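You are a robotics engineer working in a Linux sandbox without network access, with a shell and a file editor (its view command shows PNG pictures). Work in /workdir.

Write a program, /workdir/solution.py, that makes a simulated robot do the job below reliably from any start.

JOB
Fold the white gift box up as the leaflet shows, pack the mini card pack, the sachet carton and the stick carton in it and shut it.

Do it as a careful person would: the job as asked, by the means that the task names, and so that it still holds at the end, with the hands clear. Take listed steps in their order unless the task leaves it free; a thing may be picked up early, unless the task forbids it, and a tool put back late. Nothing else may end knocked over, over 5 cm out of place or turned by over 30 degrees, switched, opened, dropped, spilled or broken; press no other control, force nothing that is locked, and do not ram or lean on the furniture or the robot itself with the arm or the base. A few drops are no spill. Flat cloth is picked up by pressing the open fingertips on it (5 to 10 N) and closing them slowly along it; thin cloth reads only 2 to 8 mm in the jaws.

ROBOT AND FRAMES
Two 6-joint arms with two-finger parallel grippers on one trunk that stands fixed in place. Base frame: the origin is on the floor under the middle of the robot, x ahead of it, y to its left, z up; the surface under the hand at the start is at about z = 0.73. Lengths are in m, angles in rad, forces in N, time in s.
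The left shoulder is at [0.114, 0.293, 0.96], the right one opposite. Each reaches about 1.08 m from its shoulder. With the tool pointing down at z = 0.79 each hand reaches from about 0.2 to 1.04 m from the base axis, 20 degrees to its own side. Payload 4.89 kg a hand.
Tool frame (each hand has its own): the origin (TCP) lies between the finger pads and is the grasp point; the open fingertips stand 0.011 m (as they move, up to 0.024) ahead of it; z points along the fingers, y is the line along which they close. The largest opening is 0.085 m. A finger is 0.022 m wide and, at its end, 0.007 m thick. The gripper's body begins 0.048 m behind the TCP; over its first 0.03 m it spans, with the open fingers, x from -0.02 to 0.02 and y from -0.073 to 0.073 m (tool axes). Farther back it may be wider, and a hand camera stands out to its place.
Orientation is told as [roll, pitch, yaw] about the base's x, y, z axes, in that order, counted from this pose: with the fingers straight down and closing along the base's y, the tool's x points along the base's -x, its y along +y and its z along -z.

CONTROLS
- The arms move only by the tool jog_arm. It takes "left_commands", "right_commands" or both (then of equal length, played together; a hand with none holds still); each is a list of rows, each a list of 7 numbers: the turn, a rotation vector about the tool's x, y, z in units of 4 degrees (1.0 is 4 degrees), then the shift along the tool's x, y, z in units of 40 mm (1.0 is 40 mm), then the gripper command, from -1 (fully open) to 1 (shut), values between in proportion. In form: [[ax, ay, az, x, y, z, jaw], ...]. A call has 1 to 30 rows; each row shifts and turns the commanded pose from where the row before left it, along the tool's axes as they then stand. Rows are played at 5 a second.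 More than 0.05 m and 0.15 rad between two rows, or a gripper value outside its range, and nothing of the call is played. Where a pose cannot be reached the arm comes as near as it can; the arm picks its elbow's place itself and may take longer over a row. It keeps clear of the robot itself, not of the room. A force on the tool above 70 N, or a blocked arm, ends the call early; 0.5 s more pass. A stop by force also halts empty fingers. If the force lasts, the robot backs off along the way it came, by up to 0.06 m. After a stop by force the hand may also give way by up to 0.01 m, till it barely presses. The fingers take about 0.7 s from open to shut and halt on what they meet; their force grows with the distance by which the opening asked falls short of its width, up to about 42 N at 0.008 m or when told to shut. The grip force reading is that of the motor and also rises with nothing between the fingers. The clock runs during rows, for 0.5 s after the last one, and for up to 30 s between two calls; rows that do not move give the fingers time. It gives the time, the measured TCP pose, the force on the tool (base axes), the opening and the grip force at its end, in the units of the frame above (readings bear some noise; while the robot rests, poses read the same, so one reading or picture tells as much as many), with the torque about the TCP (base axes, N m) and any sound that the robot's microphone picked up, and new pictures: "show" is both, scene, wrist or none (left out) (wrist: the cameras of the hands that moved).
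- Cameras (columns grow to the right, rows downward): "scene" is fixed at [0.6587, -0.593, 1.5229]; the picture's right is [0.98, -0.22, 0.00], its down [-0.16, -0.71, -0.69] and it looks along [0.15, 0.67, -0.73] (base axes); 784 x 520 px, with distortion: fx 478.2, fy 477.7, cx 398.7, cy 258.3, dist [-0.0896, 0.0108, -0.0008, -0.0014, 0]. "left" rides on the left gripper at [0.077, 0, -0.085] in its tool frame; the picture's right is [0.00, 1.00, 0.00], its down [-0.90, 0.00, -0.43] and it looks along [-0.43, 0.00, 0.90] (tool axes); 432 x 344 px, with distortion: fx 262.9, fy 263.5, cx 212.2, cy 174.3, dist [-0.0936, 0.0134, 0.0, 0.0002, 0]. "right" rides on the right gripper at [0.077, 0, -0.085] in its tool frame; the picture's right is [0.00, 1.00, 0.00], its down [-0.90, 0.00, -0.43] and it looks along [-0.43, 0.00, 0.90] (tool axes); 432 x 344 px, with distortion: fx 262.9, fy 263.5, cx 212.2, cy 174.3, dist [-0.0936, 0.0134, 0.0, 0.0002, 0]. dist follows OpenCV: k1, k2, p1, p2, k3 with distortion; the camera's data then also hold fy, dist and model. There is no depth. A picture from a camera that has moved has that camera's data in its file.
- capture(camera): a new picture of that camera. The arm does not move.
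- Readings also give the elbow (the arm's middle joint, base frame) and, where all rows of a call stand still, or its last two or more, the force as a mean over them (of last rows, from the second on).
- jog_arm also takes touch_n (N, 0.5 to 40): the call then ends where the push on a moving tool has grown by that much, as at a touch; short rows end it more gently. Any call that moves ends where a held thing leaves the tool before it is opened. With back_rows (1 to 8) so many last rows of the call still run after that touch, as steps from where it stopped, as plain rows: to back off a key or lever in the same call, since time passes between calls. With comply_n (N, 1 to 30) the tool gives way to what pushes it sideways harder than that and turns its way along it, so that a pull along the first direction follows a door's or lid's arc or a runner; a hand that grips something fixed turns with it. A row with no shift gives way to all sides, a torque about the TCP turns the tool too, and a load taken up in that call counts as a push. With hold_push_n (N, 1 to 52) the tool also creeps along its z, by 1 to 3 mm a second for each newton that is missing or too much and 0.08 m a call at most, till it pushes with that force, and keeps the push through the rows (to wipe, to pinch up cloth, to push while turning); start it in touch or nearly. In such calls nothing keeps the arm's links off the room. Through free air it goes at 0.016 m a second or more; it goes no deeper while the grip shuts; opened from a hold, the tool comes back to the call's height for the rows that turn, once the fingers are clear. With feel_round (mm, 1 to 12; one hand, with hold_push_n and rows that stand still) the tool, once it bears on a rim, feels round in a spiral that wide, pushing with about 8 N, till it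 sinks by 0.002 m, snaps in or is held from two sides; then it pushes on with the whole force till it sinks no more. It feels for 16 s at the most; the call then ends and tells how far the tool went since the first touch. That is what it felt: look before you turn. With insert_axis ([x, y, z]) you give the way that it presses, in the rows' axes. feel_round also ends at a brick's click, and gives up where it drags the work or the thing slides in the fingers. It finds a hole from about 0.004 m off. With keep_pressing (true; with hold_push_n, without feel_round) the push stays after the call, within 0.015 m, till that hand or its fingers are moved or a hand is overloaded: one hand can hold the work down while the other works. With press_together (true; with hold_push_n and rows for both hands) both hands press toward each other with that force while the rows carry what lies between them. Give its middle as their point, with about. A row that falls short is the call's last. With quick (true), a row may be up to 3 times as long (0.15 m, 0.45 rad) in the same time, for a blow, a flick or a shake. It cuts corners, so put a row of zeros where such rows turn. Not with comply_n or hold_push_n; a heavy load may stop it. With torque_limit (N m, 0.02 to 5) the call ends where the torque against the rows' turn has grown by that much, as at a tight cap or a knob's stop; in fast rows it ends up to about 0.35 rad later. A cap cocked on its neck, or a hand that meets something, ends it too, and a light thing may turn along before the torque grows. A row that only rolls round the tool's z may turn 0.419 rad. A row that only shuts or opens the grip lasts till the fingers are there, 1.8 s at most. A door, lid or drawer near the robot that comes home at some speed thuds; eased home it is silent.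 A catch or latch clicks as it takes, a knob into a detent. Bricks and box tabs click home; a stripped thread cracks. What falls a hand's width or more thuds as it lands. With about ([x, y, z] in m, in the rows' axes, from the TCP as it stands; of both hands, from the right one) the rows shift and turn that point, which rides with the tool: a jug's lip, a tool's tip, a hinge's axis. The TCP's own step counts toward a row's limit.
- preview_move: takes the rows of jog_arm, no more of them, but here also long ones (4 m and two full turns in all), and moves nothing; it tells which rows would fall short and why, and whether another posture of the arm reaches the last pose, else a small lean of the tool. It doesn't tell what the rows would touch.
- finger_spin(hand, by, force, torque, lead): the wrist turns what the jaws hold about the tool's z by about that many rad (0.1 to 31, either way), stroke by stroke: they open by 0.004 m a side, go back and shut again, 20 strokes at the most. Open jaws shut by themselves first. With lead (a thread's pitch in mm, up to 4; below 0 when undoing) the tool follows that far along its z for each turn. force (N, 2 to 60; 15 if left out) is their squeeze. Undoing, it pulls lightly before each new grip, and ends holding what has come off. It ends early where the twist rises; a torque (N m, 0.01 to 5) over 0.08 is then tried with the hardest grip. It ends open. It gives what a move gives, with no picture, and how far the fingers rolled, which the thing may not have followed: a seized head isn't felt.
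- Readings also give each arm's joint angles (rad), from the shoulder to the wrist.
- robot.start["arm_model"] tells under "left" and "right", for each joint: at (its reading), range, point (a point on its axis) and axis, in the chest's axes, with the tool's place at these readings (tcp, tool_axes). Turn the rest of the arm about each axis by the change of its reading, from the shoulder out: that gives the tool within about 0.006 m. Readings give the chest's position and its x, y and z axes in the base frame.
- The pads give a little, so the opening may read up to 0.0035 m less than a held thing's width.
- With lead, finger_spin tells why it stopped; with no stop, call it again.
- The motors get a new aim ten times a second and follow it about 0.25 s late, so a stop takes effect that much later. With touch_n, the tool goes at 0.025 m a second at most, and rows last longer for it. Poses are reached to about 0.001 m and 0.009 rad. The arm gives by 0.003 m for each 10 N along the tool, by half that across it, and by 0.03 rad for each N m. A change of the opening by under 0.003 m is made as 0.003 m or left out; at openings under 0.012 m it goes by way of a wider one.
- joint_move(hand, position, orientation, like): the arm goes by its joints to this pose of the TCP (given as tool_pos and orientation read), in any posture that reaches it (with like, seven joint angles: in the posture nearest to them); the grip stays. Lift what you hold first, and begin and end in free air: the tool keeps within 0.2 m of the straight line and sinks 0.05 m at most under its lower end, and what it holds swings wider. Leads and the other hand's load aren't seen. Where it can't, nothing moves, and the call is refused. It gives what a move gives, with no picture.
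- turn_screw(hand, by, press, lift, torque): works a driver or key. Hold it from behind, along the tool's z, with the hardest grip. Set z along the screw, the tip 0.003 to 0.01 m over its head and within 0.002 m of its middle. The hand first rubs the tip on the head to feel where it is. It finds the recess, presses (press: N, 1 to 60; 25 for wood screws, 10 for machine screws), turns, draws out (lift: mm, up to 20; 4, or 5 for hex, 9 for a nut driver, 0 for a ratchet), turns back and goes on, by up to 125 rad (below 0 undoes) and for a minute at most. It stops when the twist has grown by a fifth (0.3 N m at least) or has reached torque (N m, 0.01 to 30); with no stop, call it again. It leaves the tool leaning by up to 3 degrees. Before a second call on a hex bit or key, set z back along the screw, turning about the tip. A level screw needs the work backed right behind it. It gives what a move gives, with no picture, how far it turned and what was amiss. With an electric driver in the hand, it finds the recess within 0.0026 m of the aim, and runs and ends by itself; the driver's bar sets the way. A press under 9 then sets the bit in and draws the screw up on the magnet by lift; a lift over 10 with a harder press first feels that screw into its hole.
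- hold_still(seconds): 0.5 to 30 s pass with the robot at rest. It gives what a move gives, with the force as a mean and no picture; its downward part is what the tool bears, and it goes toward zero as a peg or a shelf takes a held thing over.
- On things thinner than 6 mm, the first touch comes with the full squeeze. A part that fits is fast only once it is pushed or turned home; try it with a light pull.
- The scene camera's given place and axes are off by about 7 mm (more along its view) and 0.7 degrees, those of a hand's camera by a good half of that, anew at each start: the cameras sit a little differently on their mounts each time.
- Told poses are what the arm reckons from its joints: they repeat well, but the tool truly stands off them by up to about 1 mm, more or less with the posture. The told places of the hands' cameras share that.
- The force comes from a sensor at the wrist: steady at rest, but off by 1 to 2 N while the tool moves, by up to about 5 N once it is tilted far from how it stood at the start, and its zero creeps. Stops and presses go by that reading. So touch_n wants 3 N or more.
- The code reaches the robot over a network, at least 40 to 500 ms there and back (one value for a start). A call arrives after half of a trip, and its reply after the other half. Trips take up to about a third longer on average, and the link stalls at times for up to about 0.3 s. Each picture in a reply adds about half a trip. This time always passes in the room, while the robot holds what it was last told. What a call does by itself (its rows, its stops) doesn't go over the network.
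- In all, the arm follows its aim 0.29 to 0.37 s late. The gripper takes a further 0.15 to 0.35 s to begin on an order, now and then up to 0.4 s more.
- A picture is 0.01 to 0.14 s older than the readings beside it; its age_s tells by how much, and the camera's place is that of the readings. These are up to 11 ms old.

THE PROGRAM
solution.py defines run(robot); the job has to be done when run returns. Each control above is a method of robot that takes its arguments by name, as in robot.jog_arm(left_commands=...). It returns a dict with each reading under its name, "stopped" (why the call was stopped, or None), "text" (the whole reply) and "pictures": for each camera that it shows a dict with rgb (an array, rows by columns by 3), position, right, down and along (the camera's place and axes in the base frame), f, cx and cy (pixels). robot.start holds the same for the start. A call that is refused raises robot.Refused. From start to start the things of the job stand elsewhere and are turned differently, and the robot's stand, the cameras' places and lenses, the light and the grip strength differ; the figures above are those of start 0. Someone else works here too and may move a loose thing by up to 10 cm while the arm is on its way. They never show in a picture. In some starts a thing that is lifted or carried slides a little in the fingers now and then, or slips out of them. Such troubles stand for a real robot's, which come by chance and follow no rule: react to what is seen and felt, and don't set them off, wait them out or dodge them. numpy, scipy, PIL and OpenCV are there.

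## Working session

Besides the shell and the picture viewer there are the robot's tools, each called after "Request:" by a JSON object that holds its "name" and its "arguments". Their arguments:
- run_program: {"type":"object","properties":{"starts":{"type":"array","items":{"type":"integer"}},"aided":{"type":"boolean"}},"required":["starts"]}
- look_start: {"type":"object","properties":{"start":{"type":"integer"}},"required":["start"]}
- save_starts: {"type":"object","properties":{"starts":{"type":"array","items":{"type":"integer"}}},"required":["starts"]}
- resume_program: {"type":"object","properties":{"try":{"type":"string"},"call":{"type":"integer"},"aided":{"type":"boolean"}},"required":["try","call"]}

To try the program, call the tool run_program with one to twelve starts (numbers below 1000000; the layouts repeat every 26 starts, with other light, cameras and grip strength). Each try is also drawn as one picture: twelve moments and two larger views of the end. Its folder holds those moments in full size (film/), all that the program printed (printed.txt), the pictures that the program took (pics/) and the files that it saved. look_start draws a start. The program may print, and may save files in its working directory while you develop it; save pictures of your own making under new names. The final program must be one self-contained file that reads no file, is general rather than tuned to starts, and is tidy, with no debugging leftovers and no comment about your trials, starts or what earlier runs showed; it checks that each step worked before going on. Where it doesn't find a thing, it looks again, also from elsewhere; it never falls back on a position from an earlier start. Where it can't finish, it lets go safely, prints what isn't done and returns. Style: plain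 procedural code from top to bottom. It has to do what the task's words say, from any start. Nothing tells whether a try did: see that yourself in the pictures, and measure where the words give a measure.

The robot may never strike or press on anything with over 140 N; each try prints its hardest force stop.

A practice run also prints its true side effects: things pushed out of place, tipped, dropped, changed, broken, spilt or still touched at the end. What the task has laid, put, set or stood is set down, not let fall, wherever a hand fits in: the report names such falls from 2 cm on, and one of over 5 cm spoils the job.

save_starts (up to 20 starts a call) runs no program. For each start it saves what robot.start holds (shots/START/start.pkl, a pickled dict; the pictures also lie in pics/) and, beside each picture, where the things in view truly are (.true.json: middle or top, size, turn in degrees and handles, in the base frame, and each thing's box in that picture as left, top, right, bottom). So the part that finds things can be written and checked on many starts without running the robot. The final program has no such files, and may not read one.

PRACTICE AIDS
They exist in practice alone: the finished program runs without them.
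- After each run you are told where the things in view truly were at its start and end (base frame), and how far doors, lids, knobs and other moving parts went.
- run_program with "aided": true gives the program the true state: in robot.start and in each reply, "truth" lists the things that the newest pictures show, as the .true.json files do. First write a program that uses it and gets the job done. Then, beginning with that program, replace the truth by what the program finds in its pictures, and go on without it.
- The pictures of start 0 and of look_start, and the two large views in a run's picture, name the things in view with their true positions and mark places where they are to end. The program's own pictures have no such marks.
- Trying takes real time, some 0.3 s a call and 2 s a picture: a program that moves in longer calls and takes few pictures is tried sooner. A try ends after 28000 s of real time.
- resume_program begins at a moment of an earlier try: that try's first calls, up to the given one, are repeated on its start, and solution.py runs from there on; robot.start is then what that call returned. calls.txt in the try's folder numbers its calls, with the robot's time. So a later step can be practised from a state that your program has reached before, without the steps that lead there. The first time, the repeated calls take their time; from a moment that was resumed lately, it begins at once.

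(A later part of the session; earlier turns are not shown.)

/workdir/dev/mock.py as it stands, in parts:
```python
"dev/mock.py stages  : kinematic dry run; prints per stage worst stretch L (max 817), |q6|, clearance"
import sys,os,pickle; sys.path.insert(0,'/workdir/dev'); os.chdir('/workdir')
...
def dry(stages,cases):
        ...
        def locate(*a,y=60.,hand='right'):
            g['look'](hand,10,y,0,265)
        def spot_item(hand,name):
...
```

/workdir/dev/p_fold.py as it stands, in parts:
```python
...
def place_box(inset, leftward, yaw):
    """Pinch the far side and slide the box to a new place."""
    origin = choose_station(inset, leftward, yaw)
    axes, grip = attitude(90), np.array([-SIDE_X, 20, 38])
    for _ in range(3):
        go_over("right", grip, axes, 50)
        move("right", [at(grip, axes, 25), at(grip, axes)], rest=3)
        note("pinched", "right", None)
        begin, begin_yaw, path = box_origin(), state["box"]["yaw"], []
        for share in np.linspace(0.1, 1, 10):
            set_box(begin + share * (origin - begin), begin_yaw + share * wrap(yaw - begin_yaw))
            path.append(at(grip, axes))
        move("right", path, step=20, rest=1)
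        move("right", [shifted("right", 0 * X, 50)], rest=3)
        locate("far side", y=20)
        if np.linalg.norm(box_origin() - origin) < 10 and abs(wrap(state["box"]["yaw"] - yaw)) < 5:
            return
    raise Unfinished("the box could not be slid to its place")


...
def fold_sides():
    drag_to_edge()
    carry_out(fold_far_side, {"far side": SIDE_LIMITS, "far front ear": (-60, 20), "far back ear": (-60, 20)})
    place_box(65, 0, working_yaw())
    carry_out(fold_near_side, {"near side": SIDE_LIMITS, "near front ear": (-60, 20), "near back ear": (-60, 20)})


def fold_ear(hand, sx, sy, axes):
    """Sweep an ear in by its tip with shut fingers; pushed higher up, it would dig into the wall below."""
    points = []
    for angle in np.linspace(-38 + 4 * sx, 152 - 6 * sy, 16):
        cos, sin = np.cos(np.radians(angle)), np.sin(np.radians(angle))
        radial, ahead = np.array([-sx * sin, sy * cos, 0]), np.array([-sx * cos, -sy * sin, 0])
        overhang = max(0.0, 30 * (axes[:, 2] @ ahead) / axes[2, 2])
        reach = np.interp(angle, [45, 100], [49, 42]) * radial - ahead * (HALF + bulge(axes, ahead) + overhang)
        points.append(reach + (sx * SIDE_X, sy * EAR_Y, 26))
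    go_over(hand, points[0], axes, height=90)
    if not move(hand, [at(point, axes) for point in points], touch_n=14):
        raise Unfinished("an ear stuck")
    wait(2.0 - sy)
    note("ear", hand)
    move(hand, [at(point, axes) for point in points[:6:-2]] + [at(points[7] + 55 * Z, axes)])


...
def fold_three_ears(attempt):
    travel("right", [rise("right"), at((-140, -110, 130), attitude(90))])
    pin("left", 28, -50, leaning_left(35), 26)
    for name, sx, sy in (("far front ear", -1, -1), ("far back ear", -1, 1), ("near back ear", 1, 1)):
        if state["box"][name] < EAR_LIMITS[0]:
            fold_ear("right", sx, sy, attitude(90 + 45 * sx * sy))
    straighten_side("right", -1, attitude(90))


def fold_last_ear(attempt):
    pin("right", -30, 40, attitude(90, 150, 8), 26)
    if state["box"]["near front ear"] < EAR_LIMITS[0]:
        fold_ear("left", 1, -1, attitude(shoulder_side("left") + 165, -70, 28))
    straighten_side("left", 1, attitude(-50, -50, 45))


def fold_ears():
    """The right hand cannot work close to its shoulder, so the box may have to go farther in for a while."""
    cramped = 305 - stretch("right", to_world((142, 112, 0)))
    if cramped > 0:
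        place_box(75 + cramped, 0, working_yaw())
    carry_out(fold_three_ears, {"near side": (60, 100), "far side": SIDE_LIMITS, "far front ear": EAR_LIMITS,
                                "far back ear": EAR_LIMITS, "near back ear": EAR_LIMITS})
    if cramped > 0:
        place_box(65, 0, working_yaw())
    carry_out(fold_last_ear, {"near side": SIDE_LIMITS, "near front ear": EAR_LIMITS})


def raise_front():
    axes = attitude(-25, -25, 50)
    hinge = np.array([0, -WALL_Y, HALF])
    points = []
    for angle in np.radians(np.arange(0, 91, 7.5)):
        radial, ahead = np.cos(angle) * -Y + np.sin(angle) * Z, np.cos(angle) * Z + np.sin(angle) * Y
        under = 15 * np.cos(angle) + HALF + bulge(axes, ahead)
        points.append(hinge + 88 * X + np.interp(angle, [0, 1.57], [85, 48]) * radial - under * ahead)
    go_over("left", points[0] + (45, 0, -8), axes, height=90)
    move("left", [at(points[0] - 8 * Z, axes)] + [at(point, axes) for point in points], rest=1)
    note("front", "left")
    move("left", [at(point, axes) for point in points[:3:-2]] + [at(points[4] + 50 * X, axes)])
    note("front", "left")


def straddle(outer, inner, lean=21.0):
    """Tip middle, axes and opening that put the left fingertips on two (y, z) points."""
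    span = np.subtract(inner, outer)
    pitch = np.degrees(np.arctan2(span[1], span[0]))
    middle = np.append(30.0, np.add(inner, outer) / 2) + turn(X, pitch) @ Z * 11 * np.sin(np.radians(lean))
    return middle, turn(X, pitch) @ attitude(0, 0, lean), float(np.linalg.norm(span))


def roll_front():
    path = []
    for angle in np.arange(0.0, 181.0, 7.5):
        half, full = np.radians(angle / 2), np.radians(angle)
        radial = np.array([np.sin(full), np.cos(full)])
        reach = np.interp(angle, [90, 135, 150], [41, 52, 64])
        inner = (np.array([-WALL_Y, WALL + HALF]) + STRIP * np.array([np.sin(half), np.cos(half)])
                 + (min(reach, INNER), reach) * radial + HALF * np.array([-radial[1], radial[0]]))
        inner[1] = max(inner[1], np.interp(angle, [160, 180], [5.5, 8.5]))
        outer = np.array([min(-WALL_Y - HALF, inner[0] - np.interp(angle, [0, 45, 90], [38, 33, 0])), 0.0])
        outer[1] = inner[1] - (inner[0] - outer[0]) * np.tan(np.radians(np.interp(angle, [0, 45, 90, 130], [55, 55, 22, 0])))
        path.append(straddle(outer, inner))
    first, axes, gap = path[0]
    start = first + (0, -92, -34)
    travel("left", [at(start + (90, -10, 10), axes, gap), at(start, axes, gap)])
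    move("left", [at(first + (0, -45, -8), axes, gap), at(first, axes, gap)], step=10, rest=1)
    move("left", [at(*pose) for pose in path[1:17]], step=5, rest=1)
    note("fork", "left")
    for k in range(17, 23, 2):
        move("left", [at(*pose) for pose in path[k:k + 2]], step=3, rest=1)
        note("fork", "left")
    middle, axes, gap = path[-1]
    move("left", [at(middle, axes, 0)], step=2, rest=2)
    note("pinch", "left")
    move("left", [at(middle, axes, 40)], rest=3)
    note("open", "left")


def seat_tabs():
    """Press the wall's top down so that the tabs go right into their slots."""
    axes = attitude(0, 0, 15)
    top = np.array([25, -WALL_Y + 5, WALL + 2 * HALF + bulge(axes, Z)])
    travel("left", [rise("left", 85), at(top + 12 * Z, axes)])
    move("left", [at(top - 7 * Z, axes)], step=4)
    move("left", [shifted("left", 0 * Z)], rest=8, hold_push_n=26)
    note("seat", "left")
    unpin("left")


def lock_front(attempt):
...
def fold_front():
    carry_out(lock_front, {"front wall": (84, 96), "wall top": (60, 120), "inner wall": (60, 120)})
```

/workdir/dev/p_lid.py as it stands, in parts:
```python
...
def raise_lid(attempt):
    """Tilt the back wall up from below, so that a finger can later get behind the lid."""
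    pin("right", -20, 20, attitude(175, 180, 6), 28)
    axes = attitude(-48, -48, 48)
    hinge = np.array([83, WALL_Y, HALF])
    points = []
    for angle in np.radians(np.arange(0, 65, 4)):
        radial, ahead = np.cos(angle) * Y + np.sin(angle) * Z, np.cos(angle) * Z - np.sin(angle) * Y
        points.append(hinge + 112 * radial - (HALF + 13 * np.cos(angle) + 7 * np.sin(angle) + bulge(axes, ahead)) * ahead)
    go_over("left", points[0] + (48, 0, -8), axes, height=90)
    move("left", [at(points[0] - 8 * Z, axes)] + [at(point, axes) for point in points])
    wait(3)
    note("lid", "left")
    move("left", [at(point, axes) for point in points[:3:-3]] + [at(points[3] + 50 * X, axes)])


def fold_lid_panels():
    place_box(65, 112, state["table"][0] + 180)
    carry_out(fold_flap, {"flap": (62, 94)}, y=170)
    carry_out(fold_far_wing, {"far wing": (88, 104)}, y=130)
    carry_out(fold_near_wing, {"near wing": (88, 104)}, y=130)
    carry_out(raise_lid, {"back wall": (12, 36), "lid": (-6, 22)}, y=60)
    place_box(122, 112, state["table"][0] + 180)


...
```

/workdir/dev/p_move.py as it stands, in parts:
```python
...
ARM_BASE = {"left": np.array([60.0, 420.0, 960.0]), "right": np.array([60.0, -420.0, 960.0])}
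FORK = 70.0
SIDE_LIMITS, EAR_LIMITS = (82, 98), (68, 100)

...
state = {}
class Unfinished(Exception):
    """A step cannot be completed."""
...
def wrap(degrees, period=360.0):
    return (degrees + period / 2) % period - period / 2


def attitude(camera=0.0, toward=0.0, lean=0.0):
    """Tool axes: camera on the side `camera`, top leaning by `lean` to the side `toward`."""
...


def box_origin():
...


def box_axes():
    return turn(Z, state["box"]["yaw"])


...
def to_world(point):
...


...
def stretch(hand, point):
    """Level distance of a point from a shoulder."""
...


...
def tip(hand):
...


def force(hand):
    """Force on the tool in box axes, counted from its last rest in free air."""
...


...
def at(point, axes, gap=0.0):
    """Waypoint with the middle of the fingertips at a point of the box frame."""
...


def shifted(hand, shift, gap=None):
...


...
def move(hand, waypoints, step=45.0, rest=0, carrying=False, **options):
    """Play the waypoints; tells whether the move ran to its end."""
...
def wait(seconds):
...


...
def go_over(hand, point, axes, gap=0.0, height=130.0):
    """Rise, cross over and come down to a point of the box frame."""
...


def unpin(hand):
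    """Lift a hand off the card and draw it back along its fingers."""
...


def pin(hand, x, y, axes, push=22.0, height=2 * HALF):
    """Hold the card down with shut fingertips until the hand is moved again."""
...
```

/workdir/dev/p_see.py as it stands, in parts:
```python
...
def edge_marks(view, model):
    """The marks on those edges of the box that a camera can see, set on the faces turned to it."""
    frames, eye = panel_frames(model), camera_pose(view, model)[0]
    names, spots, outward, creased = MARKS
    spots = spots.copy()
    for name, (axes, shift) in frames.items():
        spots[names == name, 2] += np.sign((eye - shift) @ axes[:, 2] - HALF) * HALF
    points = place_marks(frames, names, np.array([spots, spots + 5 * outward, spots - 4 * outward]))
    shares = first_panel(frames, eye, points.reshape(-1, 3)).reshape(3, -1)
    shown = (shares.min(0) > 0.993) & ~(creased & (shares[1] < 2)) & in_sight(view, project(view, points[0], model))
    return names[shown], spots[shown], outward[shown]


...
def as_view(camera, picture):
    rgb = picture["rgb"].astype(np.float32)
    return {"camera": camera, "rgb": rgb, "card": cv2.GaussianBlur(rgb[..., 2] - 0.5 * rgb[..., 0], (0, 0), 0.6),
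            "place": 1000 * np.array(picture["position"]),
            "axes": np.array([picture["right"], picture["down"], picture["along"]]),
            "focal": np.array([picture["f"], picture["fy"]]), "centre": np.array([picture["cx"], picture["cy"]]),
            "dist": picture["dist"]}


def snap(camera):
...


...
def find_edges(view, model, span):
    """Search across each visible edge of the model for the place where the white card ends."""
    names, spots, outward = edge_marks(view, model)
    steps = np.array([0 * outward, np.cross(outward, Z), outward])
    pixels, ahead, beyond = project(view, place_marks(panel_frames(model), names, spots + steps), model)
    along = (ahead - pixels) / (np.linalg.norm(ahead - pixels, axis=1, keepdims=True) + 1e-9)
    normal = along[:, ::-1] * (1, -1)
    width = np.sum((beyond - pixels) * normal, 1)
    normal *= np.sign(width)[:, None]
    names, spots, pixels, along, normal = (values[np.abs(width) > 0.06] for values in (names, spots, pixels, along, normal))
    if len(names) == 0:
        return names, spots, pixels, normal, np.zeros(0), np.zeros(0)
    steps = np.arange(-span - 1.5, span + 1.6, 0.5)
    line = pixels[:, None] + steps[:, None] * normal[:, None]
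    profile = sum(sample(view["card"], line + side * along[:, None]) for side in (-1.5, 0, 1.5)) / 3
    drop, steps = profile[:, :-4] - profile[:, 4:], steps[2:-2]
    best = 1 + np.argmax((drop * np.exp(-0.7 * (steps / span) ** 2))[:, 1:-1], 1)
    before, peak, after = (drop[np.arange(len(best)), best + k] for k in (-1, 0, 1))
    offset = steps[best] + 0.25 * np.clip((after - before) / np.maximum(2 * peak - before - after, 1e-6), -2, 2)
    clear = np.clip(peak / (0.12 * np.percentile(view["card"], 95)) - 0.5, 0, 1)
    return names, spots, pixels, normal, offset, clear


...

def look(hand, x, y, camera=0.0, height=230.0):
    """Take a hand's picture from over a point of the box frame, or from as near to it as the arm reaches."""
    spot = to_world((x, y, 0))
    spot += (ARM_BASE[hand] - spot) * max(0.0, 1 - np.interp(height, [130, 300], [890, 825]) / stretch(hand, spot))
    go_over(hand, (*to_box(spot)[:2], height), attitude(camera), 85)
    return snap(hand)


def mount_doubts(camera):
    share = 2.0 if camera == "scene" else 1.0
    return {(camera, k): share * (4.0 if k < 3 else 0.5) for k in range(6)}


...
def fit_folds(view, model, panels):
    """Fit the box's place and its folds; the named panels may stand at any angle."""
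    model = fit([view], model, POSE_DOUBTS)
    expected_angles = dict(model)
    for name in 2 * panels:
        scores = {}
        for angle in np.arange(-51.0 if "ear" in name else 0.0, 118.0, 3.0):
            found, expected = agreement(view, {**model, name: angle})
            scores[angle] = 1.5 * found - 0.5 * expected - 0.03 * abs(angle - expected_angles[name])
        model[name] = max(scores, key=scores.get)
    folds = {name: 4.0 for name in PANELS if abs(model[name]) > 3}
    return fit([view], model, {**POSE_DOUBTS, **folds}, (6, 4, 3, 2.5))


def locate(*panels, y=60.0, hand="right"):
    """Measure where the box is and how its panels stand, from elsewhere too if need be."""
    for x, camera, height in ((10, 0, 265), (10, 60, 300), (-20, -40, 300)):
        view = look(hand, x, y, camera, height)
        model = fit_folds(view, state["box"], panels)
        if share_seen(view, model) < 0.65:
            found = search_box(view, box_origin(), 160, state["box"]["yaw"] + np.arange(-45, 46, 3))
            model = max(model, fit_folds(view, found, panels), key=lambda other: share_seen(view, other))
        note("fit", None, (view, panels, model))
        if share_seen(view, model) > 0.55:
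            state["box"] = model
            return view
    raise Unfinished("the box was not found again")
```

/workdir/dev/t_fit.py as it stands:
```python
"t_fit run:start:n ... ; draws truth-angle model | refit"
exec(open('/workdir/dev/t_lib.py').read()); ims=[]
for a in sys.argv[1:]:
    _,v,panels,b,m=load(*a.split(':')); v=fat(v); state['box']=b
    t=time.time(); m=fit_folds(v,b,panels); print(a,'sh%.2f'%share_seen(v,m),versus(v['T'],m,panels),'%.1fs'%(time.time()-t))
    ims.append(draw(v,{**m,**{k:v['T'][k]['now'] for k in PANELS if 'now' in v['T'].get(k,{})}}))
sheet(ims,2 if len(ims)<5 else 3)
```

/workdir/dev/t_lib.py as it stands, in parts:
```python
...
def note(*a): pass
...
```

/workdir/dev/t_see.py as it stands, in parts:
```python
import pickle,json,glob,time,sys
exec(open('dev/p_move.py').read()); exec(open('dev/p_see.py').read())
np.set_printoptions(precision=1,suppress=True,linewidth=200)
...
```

```bash
/workdir/dev/last 1 '==|fit|FAIL|PRINT|AMISS|stop|DONE|heard|MISS|seat|pinch '
```

```text
#### runs/040_start20
== fold_ears t154 04:04:09 cpu1
 fit1 t170 moved [0.9 0] 0.2 sh0.82 err [0 -0.6] 0.0 fs:87/86
 stop r [-117 -15 47] F [-2 3 1] stopped in row 11 (right hand): the force on the tool changed by as mu
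 fit2 t257 moved [-1.2 0.8] 0.0 sh0.73 err [0.5 -0.8] 0.0 ns:82/82 nbe:81/81 fs:88/87 ffe:87/86 fbe:79/79
 fit3 t278 moved [0.5 0.8] 0.1 sh0.68 err [0.5 -0.4] 0.1 fs:88/87
 stop l [108 -15 48] F [1 0 -0] stopped in row 14 (left hand): the force on the tool changed by as muc
 fit4 t330 moved [-0.9 0.4] -0.0 sh0.66 err [0.9 -0.4] 0.1 ns:106/89 nfe:84/89
 AMISS ['near side']
 stop l [108 -15 48] F [1 0 -1] stopped in row 14 (left hand): the force on the tool changed by as muc
 fit5 t359 moved [-1.6 0.6] -0.2 sh0.59 err [0.4 -0.6] 0.0 ns:95/89 nfe:88/89
== fold_front t363 04:06:29 cpu11
pinch l t409 [30 -78 11] e [-0.3 0.1 -1.1] F [-2 3 0] w9.2 nfe:90 iw:109 fw:90 wt:71 fbe:79 fs:89 ns:89 ffe:90 nbe:80
 heard: click, click
seat l t418 [25 -75 63] e [0 0 0] F [7 -2 22] w0.0 wt:86 fbe:79 iw:94 fw:90 nfe:90 fs:89 nbe:80 ns:89 ffe:90
 fit6 t431 moved [1.1 -0.1] 0.4 sh0.70 err [2.1 -0.9] 0.4 fw:89/90 wt:99/86 iw:78/93 ns:95/89
== fold_lid_panels t434 04:07:20 cpu13
 fit7 t451 moved [1.2 1.1] 0.1 sh0.55 err [1.3 -0.3] 0.0 wt:100/86 iw:79/93 ns:96/89 fs:90/90
 fit8 t503 moved [1.7 -2.6] 0.7 sh0.66 err [2.1 -0.1] 0.3 wt:98/86 fl:78/77 ns:96/89
 fit9 t559 moved [-1.6 1.1] -0.3 sh0.57 err [2.5 -0.1] 0.2 wt:98/86 ns:95/89 fwg:95/96
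 fit10 t601 moved [-1.6 1.6] 0.1 sh0.52 err [2.2 0.2] 0.2 wt:98/86 ns:95/89 nw:97/95
 fit11 t607 moved [-2.6 1.5] 0.0 sh0.58 err [1.2 0] 0.2 wt:98/86 iw:77/93 ns:95/89 nw:96/95
 fit12 t649 moved [-3 0.8] 3.9 sh0.61 err [1.5 -0.7] 0.6 wt:99/86 iw:78/94 bw:8/8 l:31/32 ns:95/89 nbe:76/81
 AMISS ['back wall', 'lid']
 fit13 t692 moved [-3.7 0.9] 3.1 sh0.68 err [1.1 -0.1] 0.7 wt:99/86 iw:79/94 bw:5/7 l:35/34 ns:95/89 nbe:75/81
 AMISS ['back wall', 'lid']
 stop l [109 193 -27] F [4 -2 3] stopped in row 7 (left hand): the force on the tool passed its limit a
 fit14 t733 moved [-10.6 -5.2] 3.8 sh0.54 err [0.5 0.5] 0.5 wt:100/86 iw:80/94 bw:24/9 l:8/34 ns:95/89
 fit15 t739 moved [-0.7 -7.9] 3.3 sh0.55 err [10.2 -2.8] 0.0 wt:99/86 iw:79/94 bw:33/9 l:10/34 ns:95/89 nw:89/95
 fit16 t746 moved [-10.1 -6.5] 3.5 sh0.60 err [0.9 -0.8] 0.2 wt:100/86 bw:3/9 l:41/34 ns:96/89
 AMISS ['back wall', 'lid']
FAIL Unfinished('not in place: back wall, lid') ['fold_lid_panels:1110', 'carry_out:771']
```

```bash
cd /workdir
python dev/t_fit.py 40:20:4 40:20:7 40:20:10 40:20:12
```

```text
40:20:4 sh0.66 err [ 0.9 -0.4] 0.1 ns:106/89 nfe:84/89 1.5s
40:20:7 sh0.55 err [ 1.3 -0.3] 0.0 wt:100/86 iw:79/93 ns:96/89 fs:90/90 0.6s
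40:20:10 sh0.52 err [2.2 0.2] 0.2 wt:98/86 ns:95/89 nw:97/95 0.9s
40:20:12 sh0.61 err [ 1.5 -0.7] 0.6 wt:99/86 iw:78/94 bw:8/8 l:31/32 ns:95/89 nbe:76/81 1.2s
```

View /workdir/dev/m1.png

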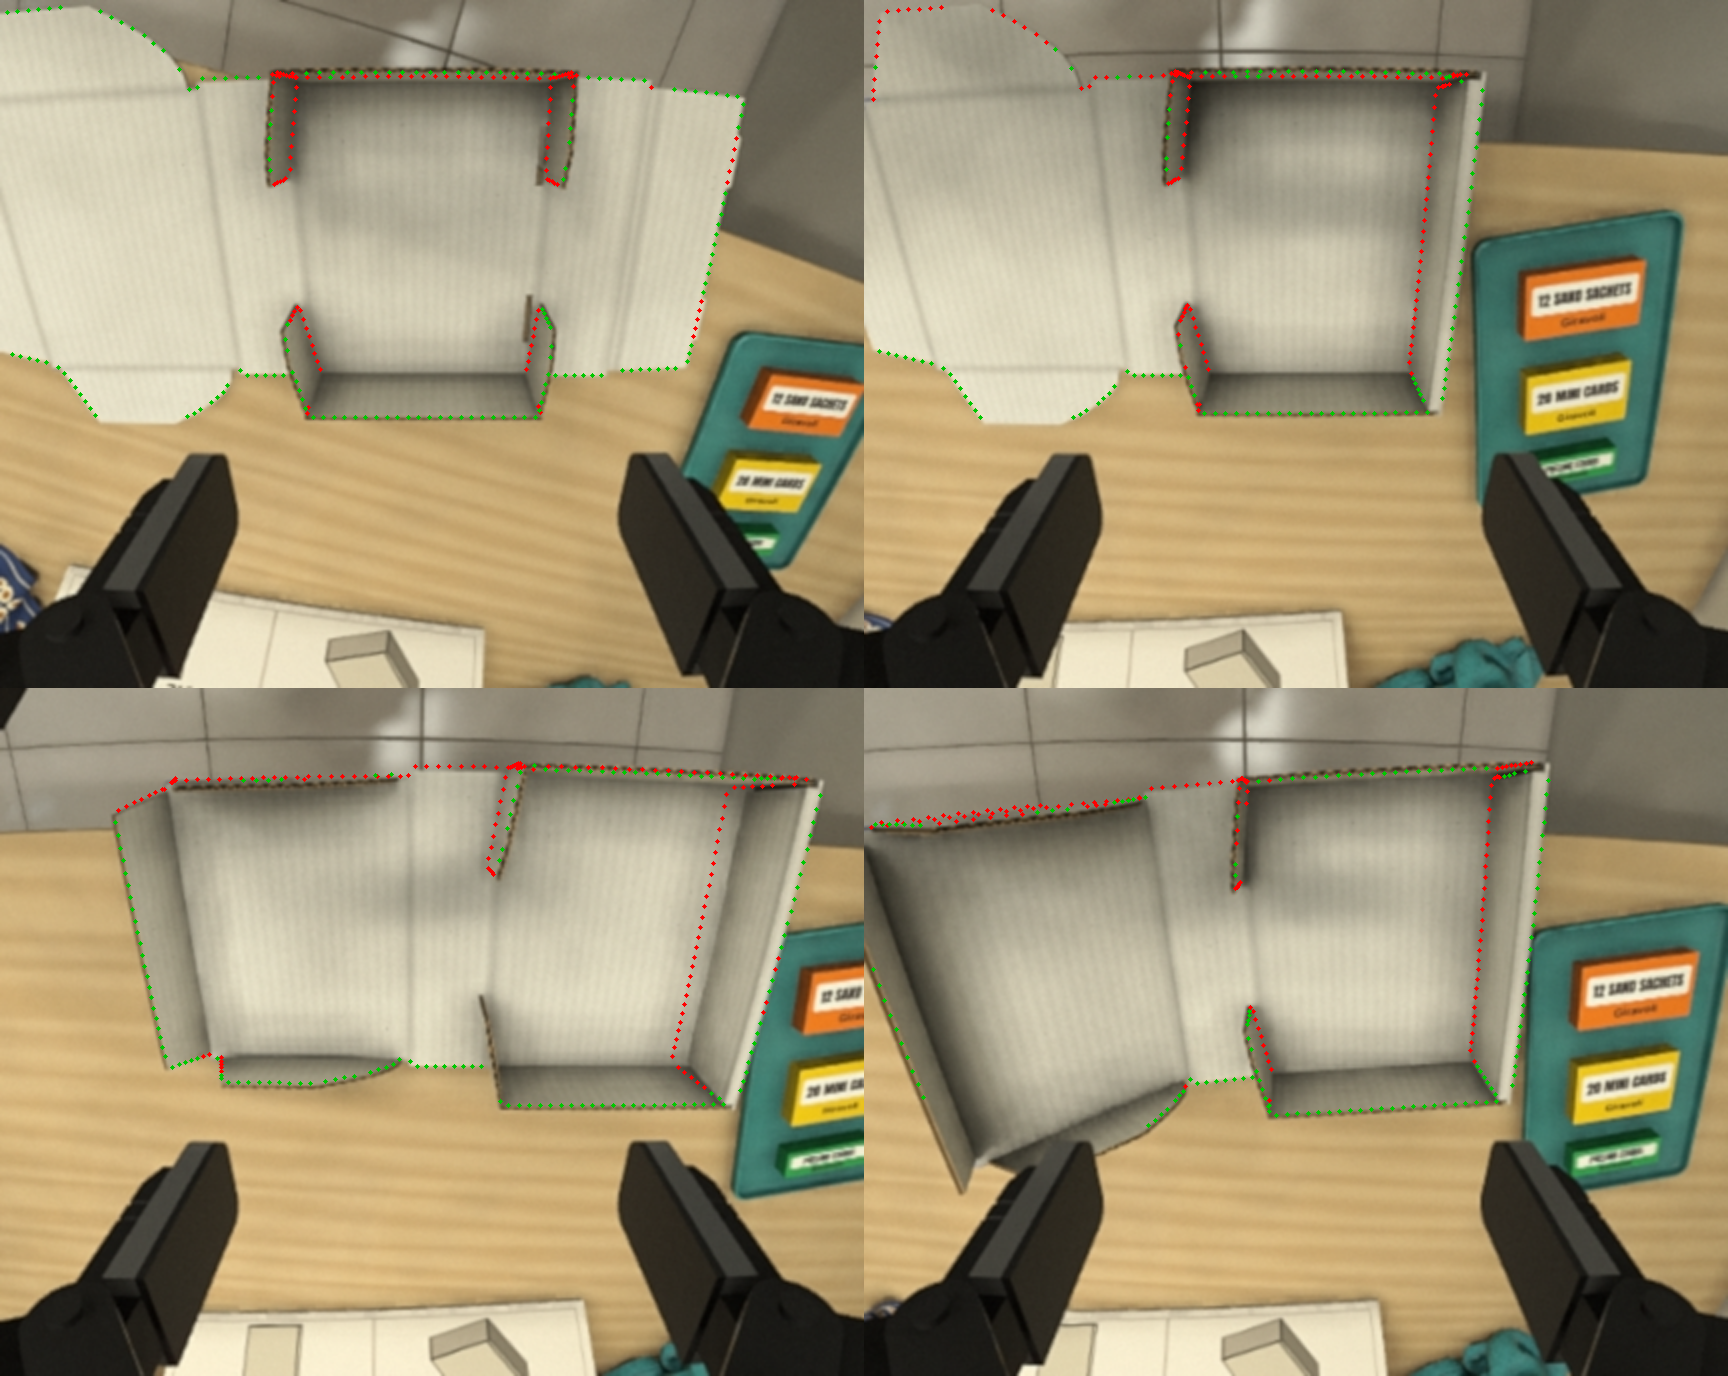

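```bash
cd /workdir; python - <<'E'
s=open('dev/p_see.py').read()
s=s.replace("& ~(creased & (shares[1] < 2)) &","& (shares[1] > np.where(creased, 2, 1.04)) &")
s=s.replace("rgb[..., 2] - 0.5 * rgb[..., 0]","rgb[..., 2] - 0.35 * rgb[..., 0]").replace("peak / (0.12 *","peak / (0.07 *")
a=s.index('def look('); b=s.index('def mount_doubts(')
s=s[:a]+'''def look(hand, x, y, camera=0.0, height=230.0, lean=0.0):
    """Take a hand's picture from over a point of the box frame, or from as near to it as the arm reaches."""
    axes = attitude(camera, camera + 180, lean)
    wrist = to_world((x, y, 0) - 253 * axes[:, 2])
    excess = max(0.0, 1 - np.interp(height, [130, 300], [890, 825]) / stretch(hand, wrist))
    go_over(hand, (x, y, height) + excess * (ARM_BASE[hand] - wrist) @ box_axes() * (1, 1, 0), axes, 85)
    return snap(hand)


'''+s[b:]
s=s.replace('''    for x, camera, height in ((10, 0, 265), (10, 60, 300), (-20, -40, 300)):
        view = look(hand, x, y, camera, height)''','''    for x, side, camera in ((-45, 0, 0), (-10, -40, 60), (-20, 30, -40)):
        view = look(hand, x, y + side, camera, 250, 15)''')
s=s.replace("if abs(model[name]) > 3}","if abs(model[name]) > 3 and name not in (\"wall top\", \"inner wall\")}")
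open('dev/p_see.py','w').write(s)
s=open('dev/t_lib.py').read().replace('-.5*rgb','-.35*rgb'); open('dev/t_lib.py','w').write(s)
s=open('dev/mock.py').read().replace("g['look'](hand,10,y,0,265)","g['look'](hand,-45,y,0,250,15)"); open('dev/mock.py','w').write(s)
s=open('dev/p_move.py').read()
s=s.replace('(82, 98), (68, 100)','(82, 98), (83, 101)\nEDGE_INSET = 60.0')
open('dev/p_move.py','w').write(s)
s=open('dev/p_fold.py').read()
s=s.replace('def fold_ear(hand, sx, sy, axes):','def fold_ear(hand, sx, sy, axes, goal):').replace('152 - 6 * sy, 16','goal, 16').replace('wait(2.0 - sy)','wait(4)')
s=s.replace('attitude(90 + 45 * sx * sy))','attitude(90 + 45 * sx * sy), 160 + 4 * attempt)').replace('-70, 28))\n','-70, 28), 158 + 4 * attempt)\n')
s=s.replace('place_box(65, 0,','place_box(EDGE_INSET, 0,').replace('place_box(75 + cramped','place_box(EDGE_INSET + 10 + cramped')
s=s.replace('''    for _ in range(3):
        go_over("right", grip, axes, 50)''','''    for allowed in (4, 8, 8, 12):
        if np.linalg.norm(box_origin() - origin) < allowed and abs(wrap(state["box"]["yaw"] - yaw)) < allowed / 3:
            return
        go_over("right", grip, axes, 50)''').replace('''        if np.linalg.norm(box_origin() - origin) < 10 and abs(wrap(state["box"]["yaw"] - yaw)) < 5:
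            return
    raise''','''    raise''')
s=s.replace('''def raise_front():
    axes = attitude(-25, -25, 50)''','''def lift_from_below(points, axes):
    """Slip the left fingertips under a panel beside the table's edge, raise it through the points and let it back."""
    go_over("left", points[0] + (48, 0, -8), axes, height=90)
    if not move("left", [at(points[0] - 8 * Z, axes)], step=5, touch_n=8):
        move("left", [shifted("left", 50 * X)])
        raise Unfinished("the fingers did not get under the card")
    move("left", [at(point, axes) for point in points], rest=8)
    note("lifted", "left")
    move("left", [at(point, axes) for point in points[:3:-2]] + [at(points[4] + 50 * X, axes)])


def raise_front():
    axes = attitude(-25, -25, 50)''')
a=s.index('    go_over("left", points[0] + (45, 0, -8)'); b=s.index('def straddle(')
s=s[:a]+'    lift_from_below(points, axes)\n\n\n'+s[b:]
s=s.replace('''    seat_tabs()

''','''    seat_tabs()
    state["box"].update({"wall top": 86.0, "inner wall": 94.0})

''').replace('''{"front wall": (84, 96), "wall top": (60, 120), "inner wall": (60, 120)}''','''{"front wall": (85, 95)}''')
s=s.replace('''    note("seat", "left")
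    unpin("left")
''','''    note("seat", "left")
    if force("left")[2] < 12 or abs(tip("left")[2] - top[2]) > 5:
        raise Unfinished("the front wall does not stand firm")
''')
s=s.replace('''    move("left", [at(*pose) for pose in path[1:17]], step=5, rest=1)
    note("fork", "left")
    for k in range(17, 23, 2):
        move("left", [at(*pose) for pose in path[k:k + 2]], step=3, rest=1)
        note("fork", "left")
''','''    move("left", [at(*pose) for pose in path[1:17]], step=5, rest=1)
    move("left", [at(*pose) for pose in path[17:23]], step=2.5, rest=1)
''').replace('''    note("open", "left")
''','')
open('dev/p_fold.py','w').write(s)
s=open('dev/p_lid.py').read()
a=s.index('    go_over("left", points[0] + (48'); b=s.index('def fold_lid_panels(')
s=s[:a]+'    lift_from_below(points, axes)\n\n\n'+s[b:]
s=s.replace('''    pin("right", -20, 20, attitude(175''','''    place_box(EDGE_INSET, 112, state["table"][0] + 180)
    pin("right", -20, 20, attitude(175''').replace('place_box(65, 112','place_box(EDGE_INSET, 112')
open('dev/p_lid.py','w').write(s)
E
python dev/t_fit.py 40:20:4 40:20:7 40:20:10 40:20:12 39:0:7 38:0:2;  dev/mk2 0,18,1 20,22,4 | grep -v '^s '; dev/mk survey,fold_sides,fold_ears,fold_front,fold_lid_panels,pack,shut_box v=1
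```

```text
40:20:4 sh0.84 err [ 0.9 -0.3] 0.1 ns:104/89 nfe:51/89 1.4s
40:20:7 sh0.76 err [ 3.1 -0.4] 0.3 wt:99/86 iw:78/93 ns:94/89 nbe:74/80 fs:88/90 0.6s
40:20:10 sh0.64 err [ 2.4 -1.7] 0.3 wt:98/86 nw:97/95 0.8s
40:20:12 sh0.68 err [ 1.6 -0.8] 0.7 wt:98/86 iw:77/94 bw:7/8 l:32/32 ns:95/89 1.1s
39:0:7 sh0.70 err [ 0.8 -1. ] 0.1 ns:89/77 nbe:-3/-16 fs:87/87 ffe:87/87 fbe:78/78 1.9s
38:0:2 sh0.94 err [ 0.7 -0.8] 0.2 0.1sTraceback (most recent call last):
  File "/workdir/dev/mock.py", line 78, in <module>
    if __name__=='__main__': dry(sys.argv[2].split(',') if len(sys.argv)>2 else ['fold_sides','fold_ears','fold_front','fold_lid_panels','pack','shut_box'],sys.argv[1].split(','))
                             ~~~^^^^^^^^^^^^^^^^^^^^^^^^^^^^^^^^^^^^^^^^^^^^^^^^^^^^^^^^^^^^^^^^^^^^^^^^^^^^^^^^^^^^^^^^^^^^^^^^^^^^^^^^^^^^^^^^^^^^^^^^^^^^^^^^^^^^^^^^^^^^^^^^^^^
  File "/workdir/dev/mock.py", line 75, in dry
    for s in stages: g[s]()
                     ~~~~^^
  File "<string>", line 284, in fold_front
  File "/workdir/dev/mock.py", line 61, in w
    rb.reset(); f(*a,**k); m=rb.m; fm=lambda v,lim:f"{v[0]*1000:.0f}{v[1]}" if v[0]<lim else ''
                ~^^^^^^^^
  File "/workdir/dev/mock.py", line 72, in carry_out
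    step(0); st['box'].update({n:sum(l)/2 for n,l in limits.items()}); g['clear_hands'](); locate(y=y)
    ~~~~^^^
  File "<string>", line 279, in lock_front
  File "<string>", line 272, in seat_tabs
Unfinished: the front wall does not stand firm
Traceback (most recent call last):
  File "/workdir/dev/mock.py", line 78, in <module>
    if __name__=='__main__': dry(sys.argv[2].split(',') if len(sys.argv)>2 else ['fold_sides','fold_ears','fold_front','fold_lid_panels','pack','shut_box'],sys.argv[1].split(','))
                             ~~~^^^^^^^^^^^^^^^^^^^^^^^^^^^^^^^^^^^^^^^^^^^^^^^^^^^^^^^^^^^^^^^^^^^^^^^^^^^^^^^^^^^^^^^^^^^^^^^^^^^^^^^^^^^^^^^^^^^^^^^^^^^^^^^^^^^^^^^^^^^^^^^^^^^
  File "/workdir/dev/mock.py", line 75, in dry
    for s in stages: g[s]()
                     ~~~~^^
  File "<string>", line 284, in fold_front
  File "/workdir/dev/mock.py", line 61, in w
    rb.reset(); f(*a,**k); m=rb.m; fm=lambda v,lim:f"{v[0]*1000:.0f}{v[1]}" if v[0]<lim else ''
                ~^^^^^^^^
  File "/workdir/dev/mock.py", line 72, in carry_out
    step(0); st['box'].update({n:sum(l)/2 for n,l in limits.items()}); g['clear_hands'](); locate(y=y)
    ~~~~^^^
  File "<string>", line 279, in lock_front
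  File "<string>", line 272, in seat_tabs
Unfinished: the front wall does not stand firm
```

```bash
cd /workdir; ls dev; wc -l dev/p_*.py dev/harness.py dev/mock.py
```

```text
harness.py
items.py
kin.py
last
lay.py
lib0.py
lib1.py
m1.png
m2.png
mk
mk2
mock.py
mont.py
p_fold.py
p_lid.py
p_move.py
p_pack.py
p_see.py
poses.py
t_col.py
t_edge.py
t_fit.py
t_item.py
t_lib.py
t_mask.py
t_see.py
util.py
  284 dev/p_fold.py
  112 dev/p_lid.py
  264 dev/p_move.py
  111 dev/p_pack.py
  412 dev/p_see.py
   85 dev/harness.py
   78 dev/mock.py
 1346 total
```

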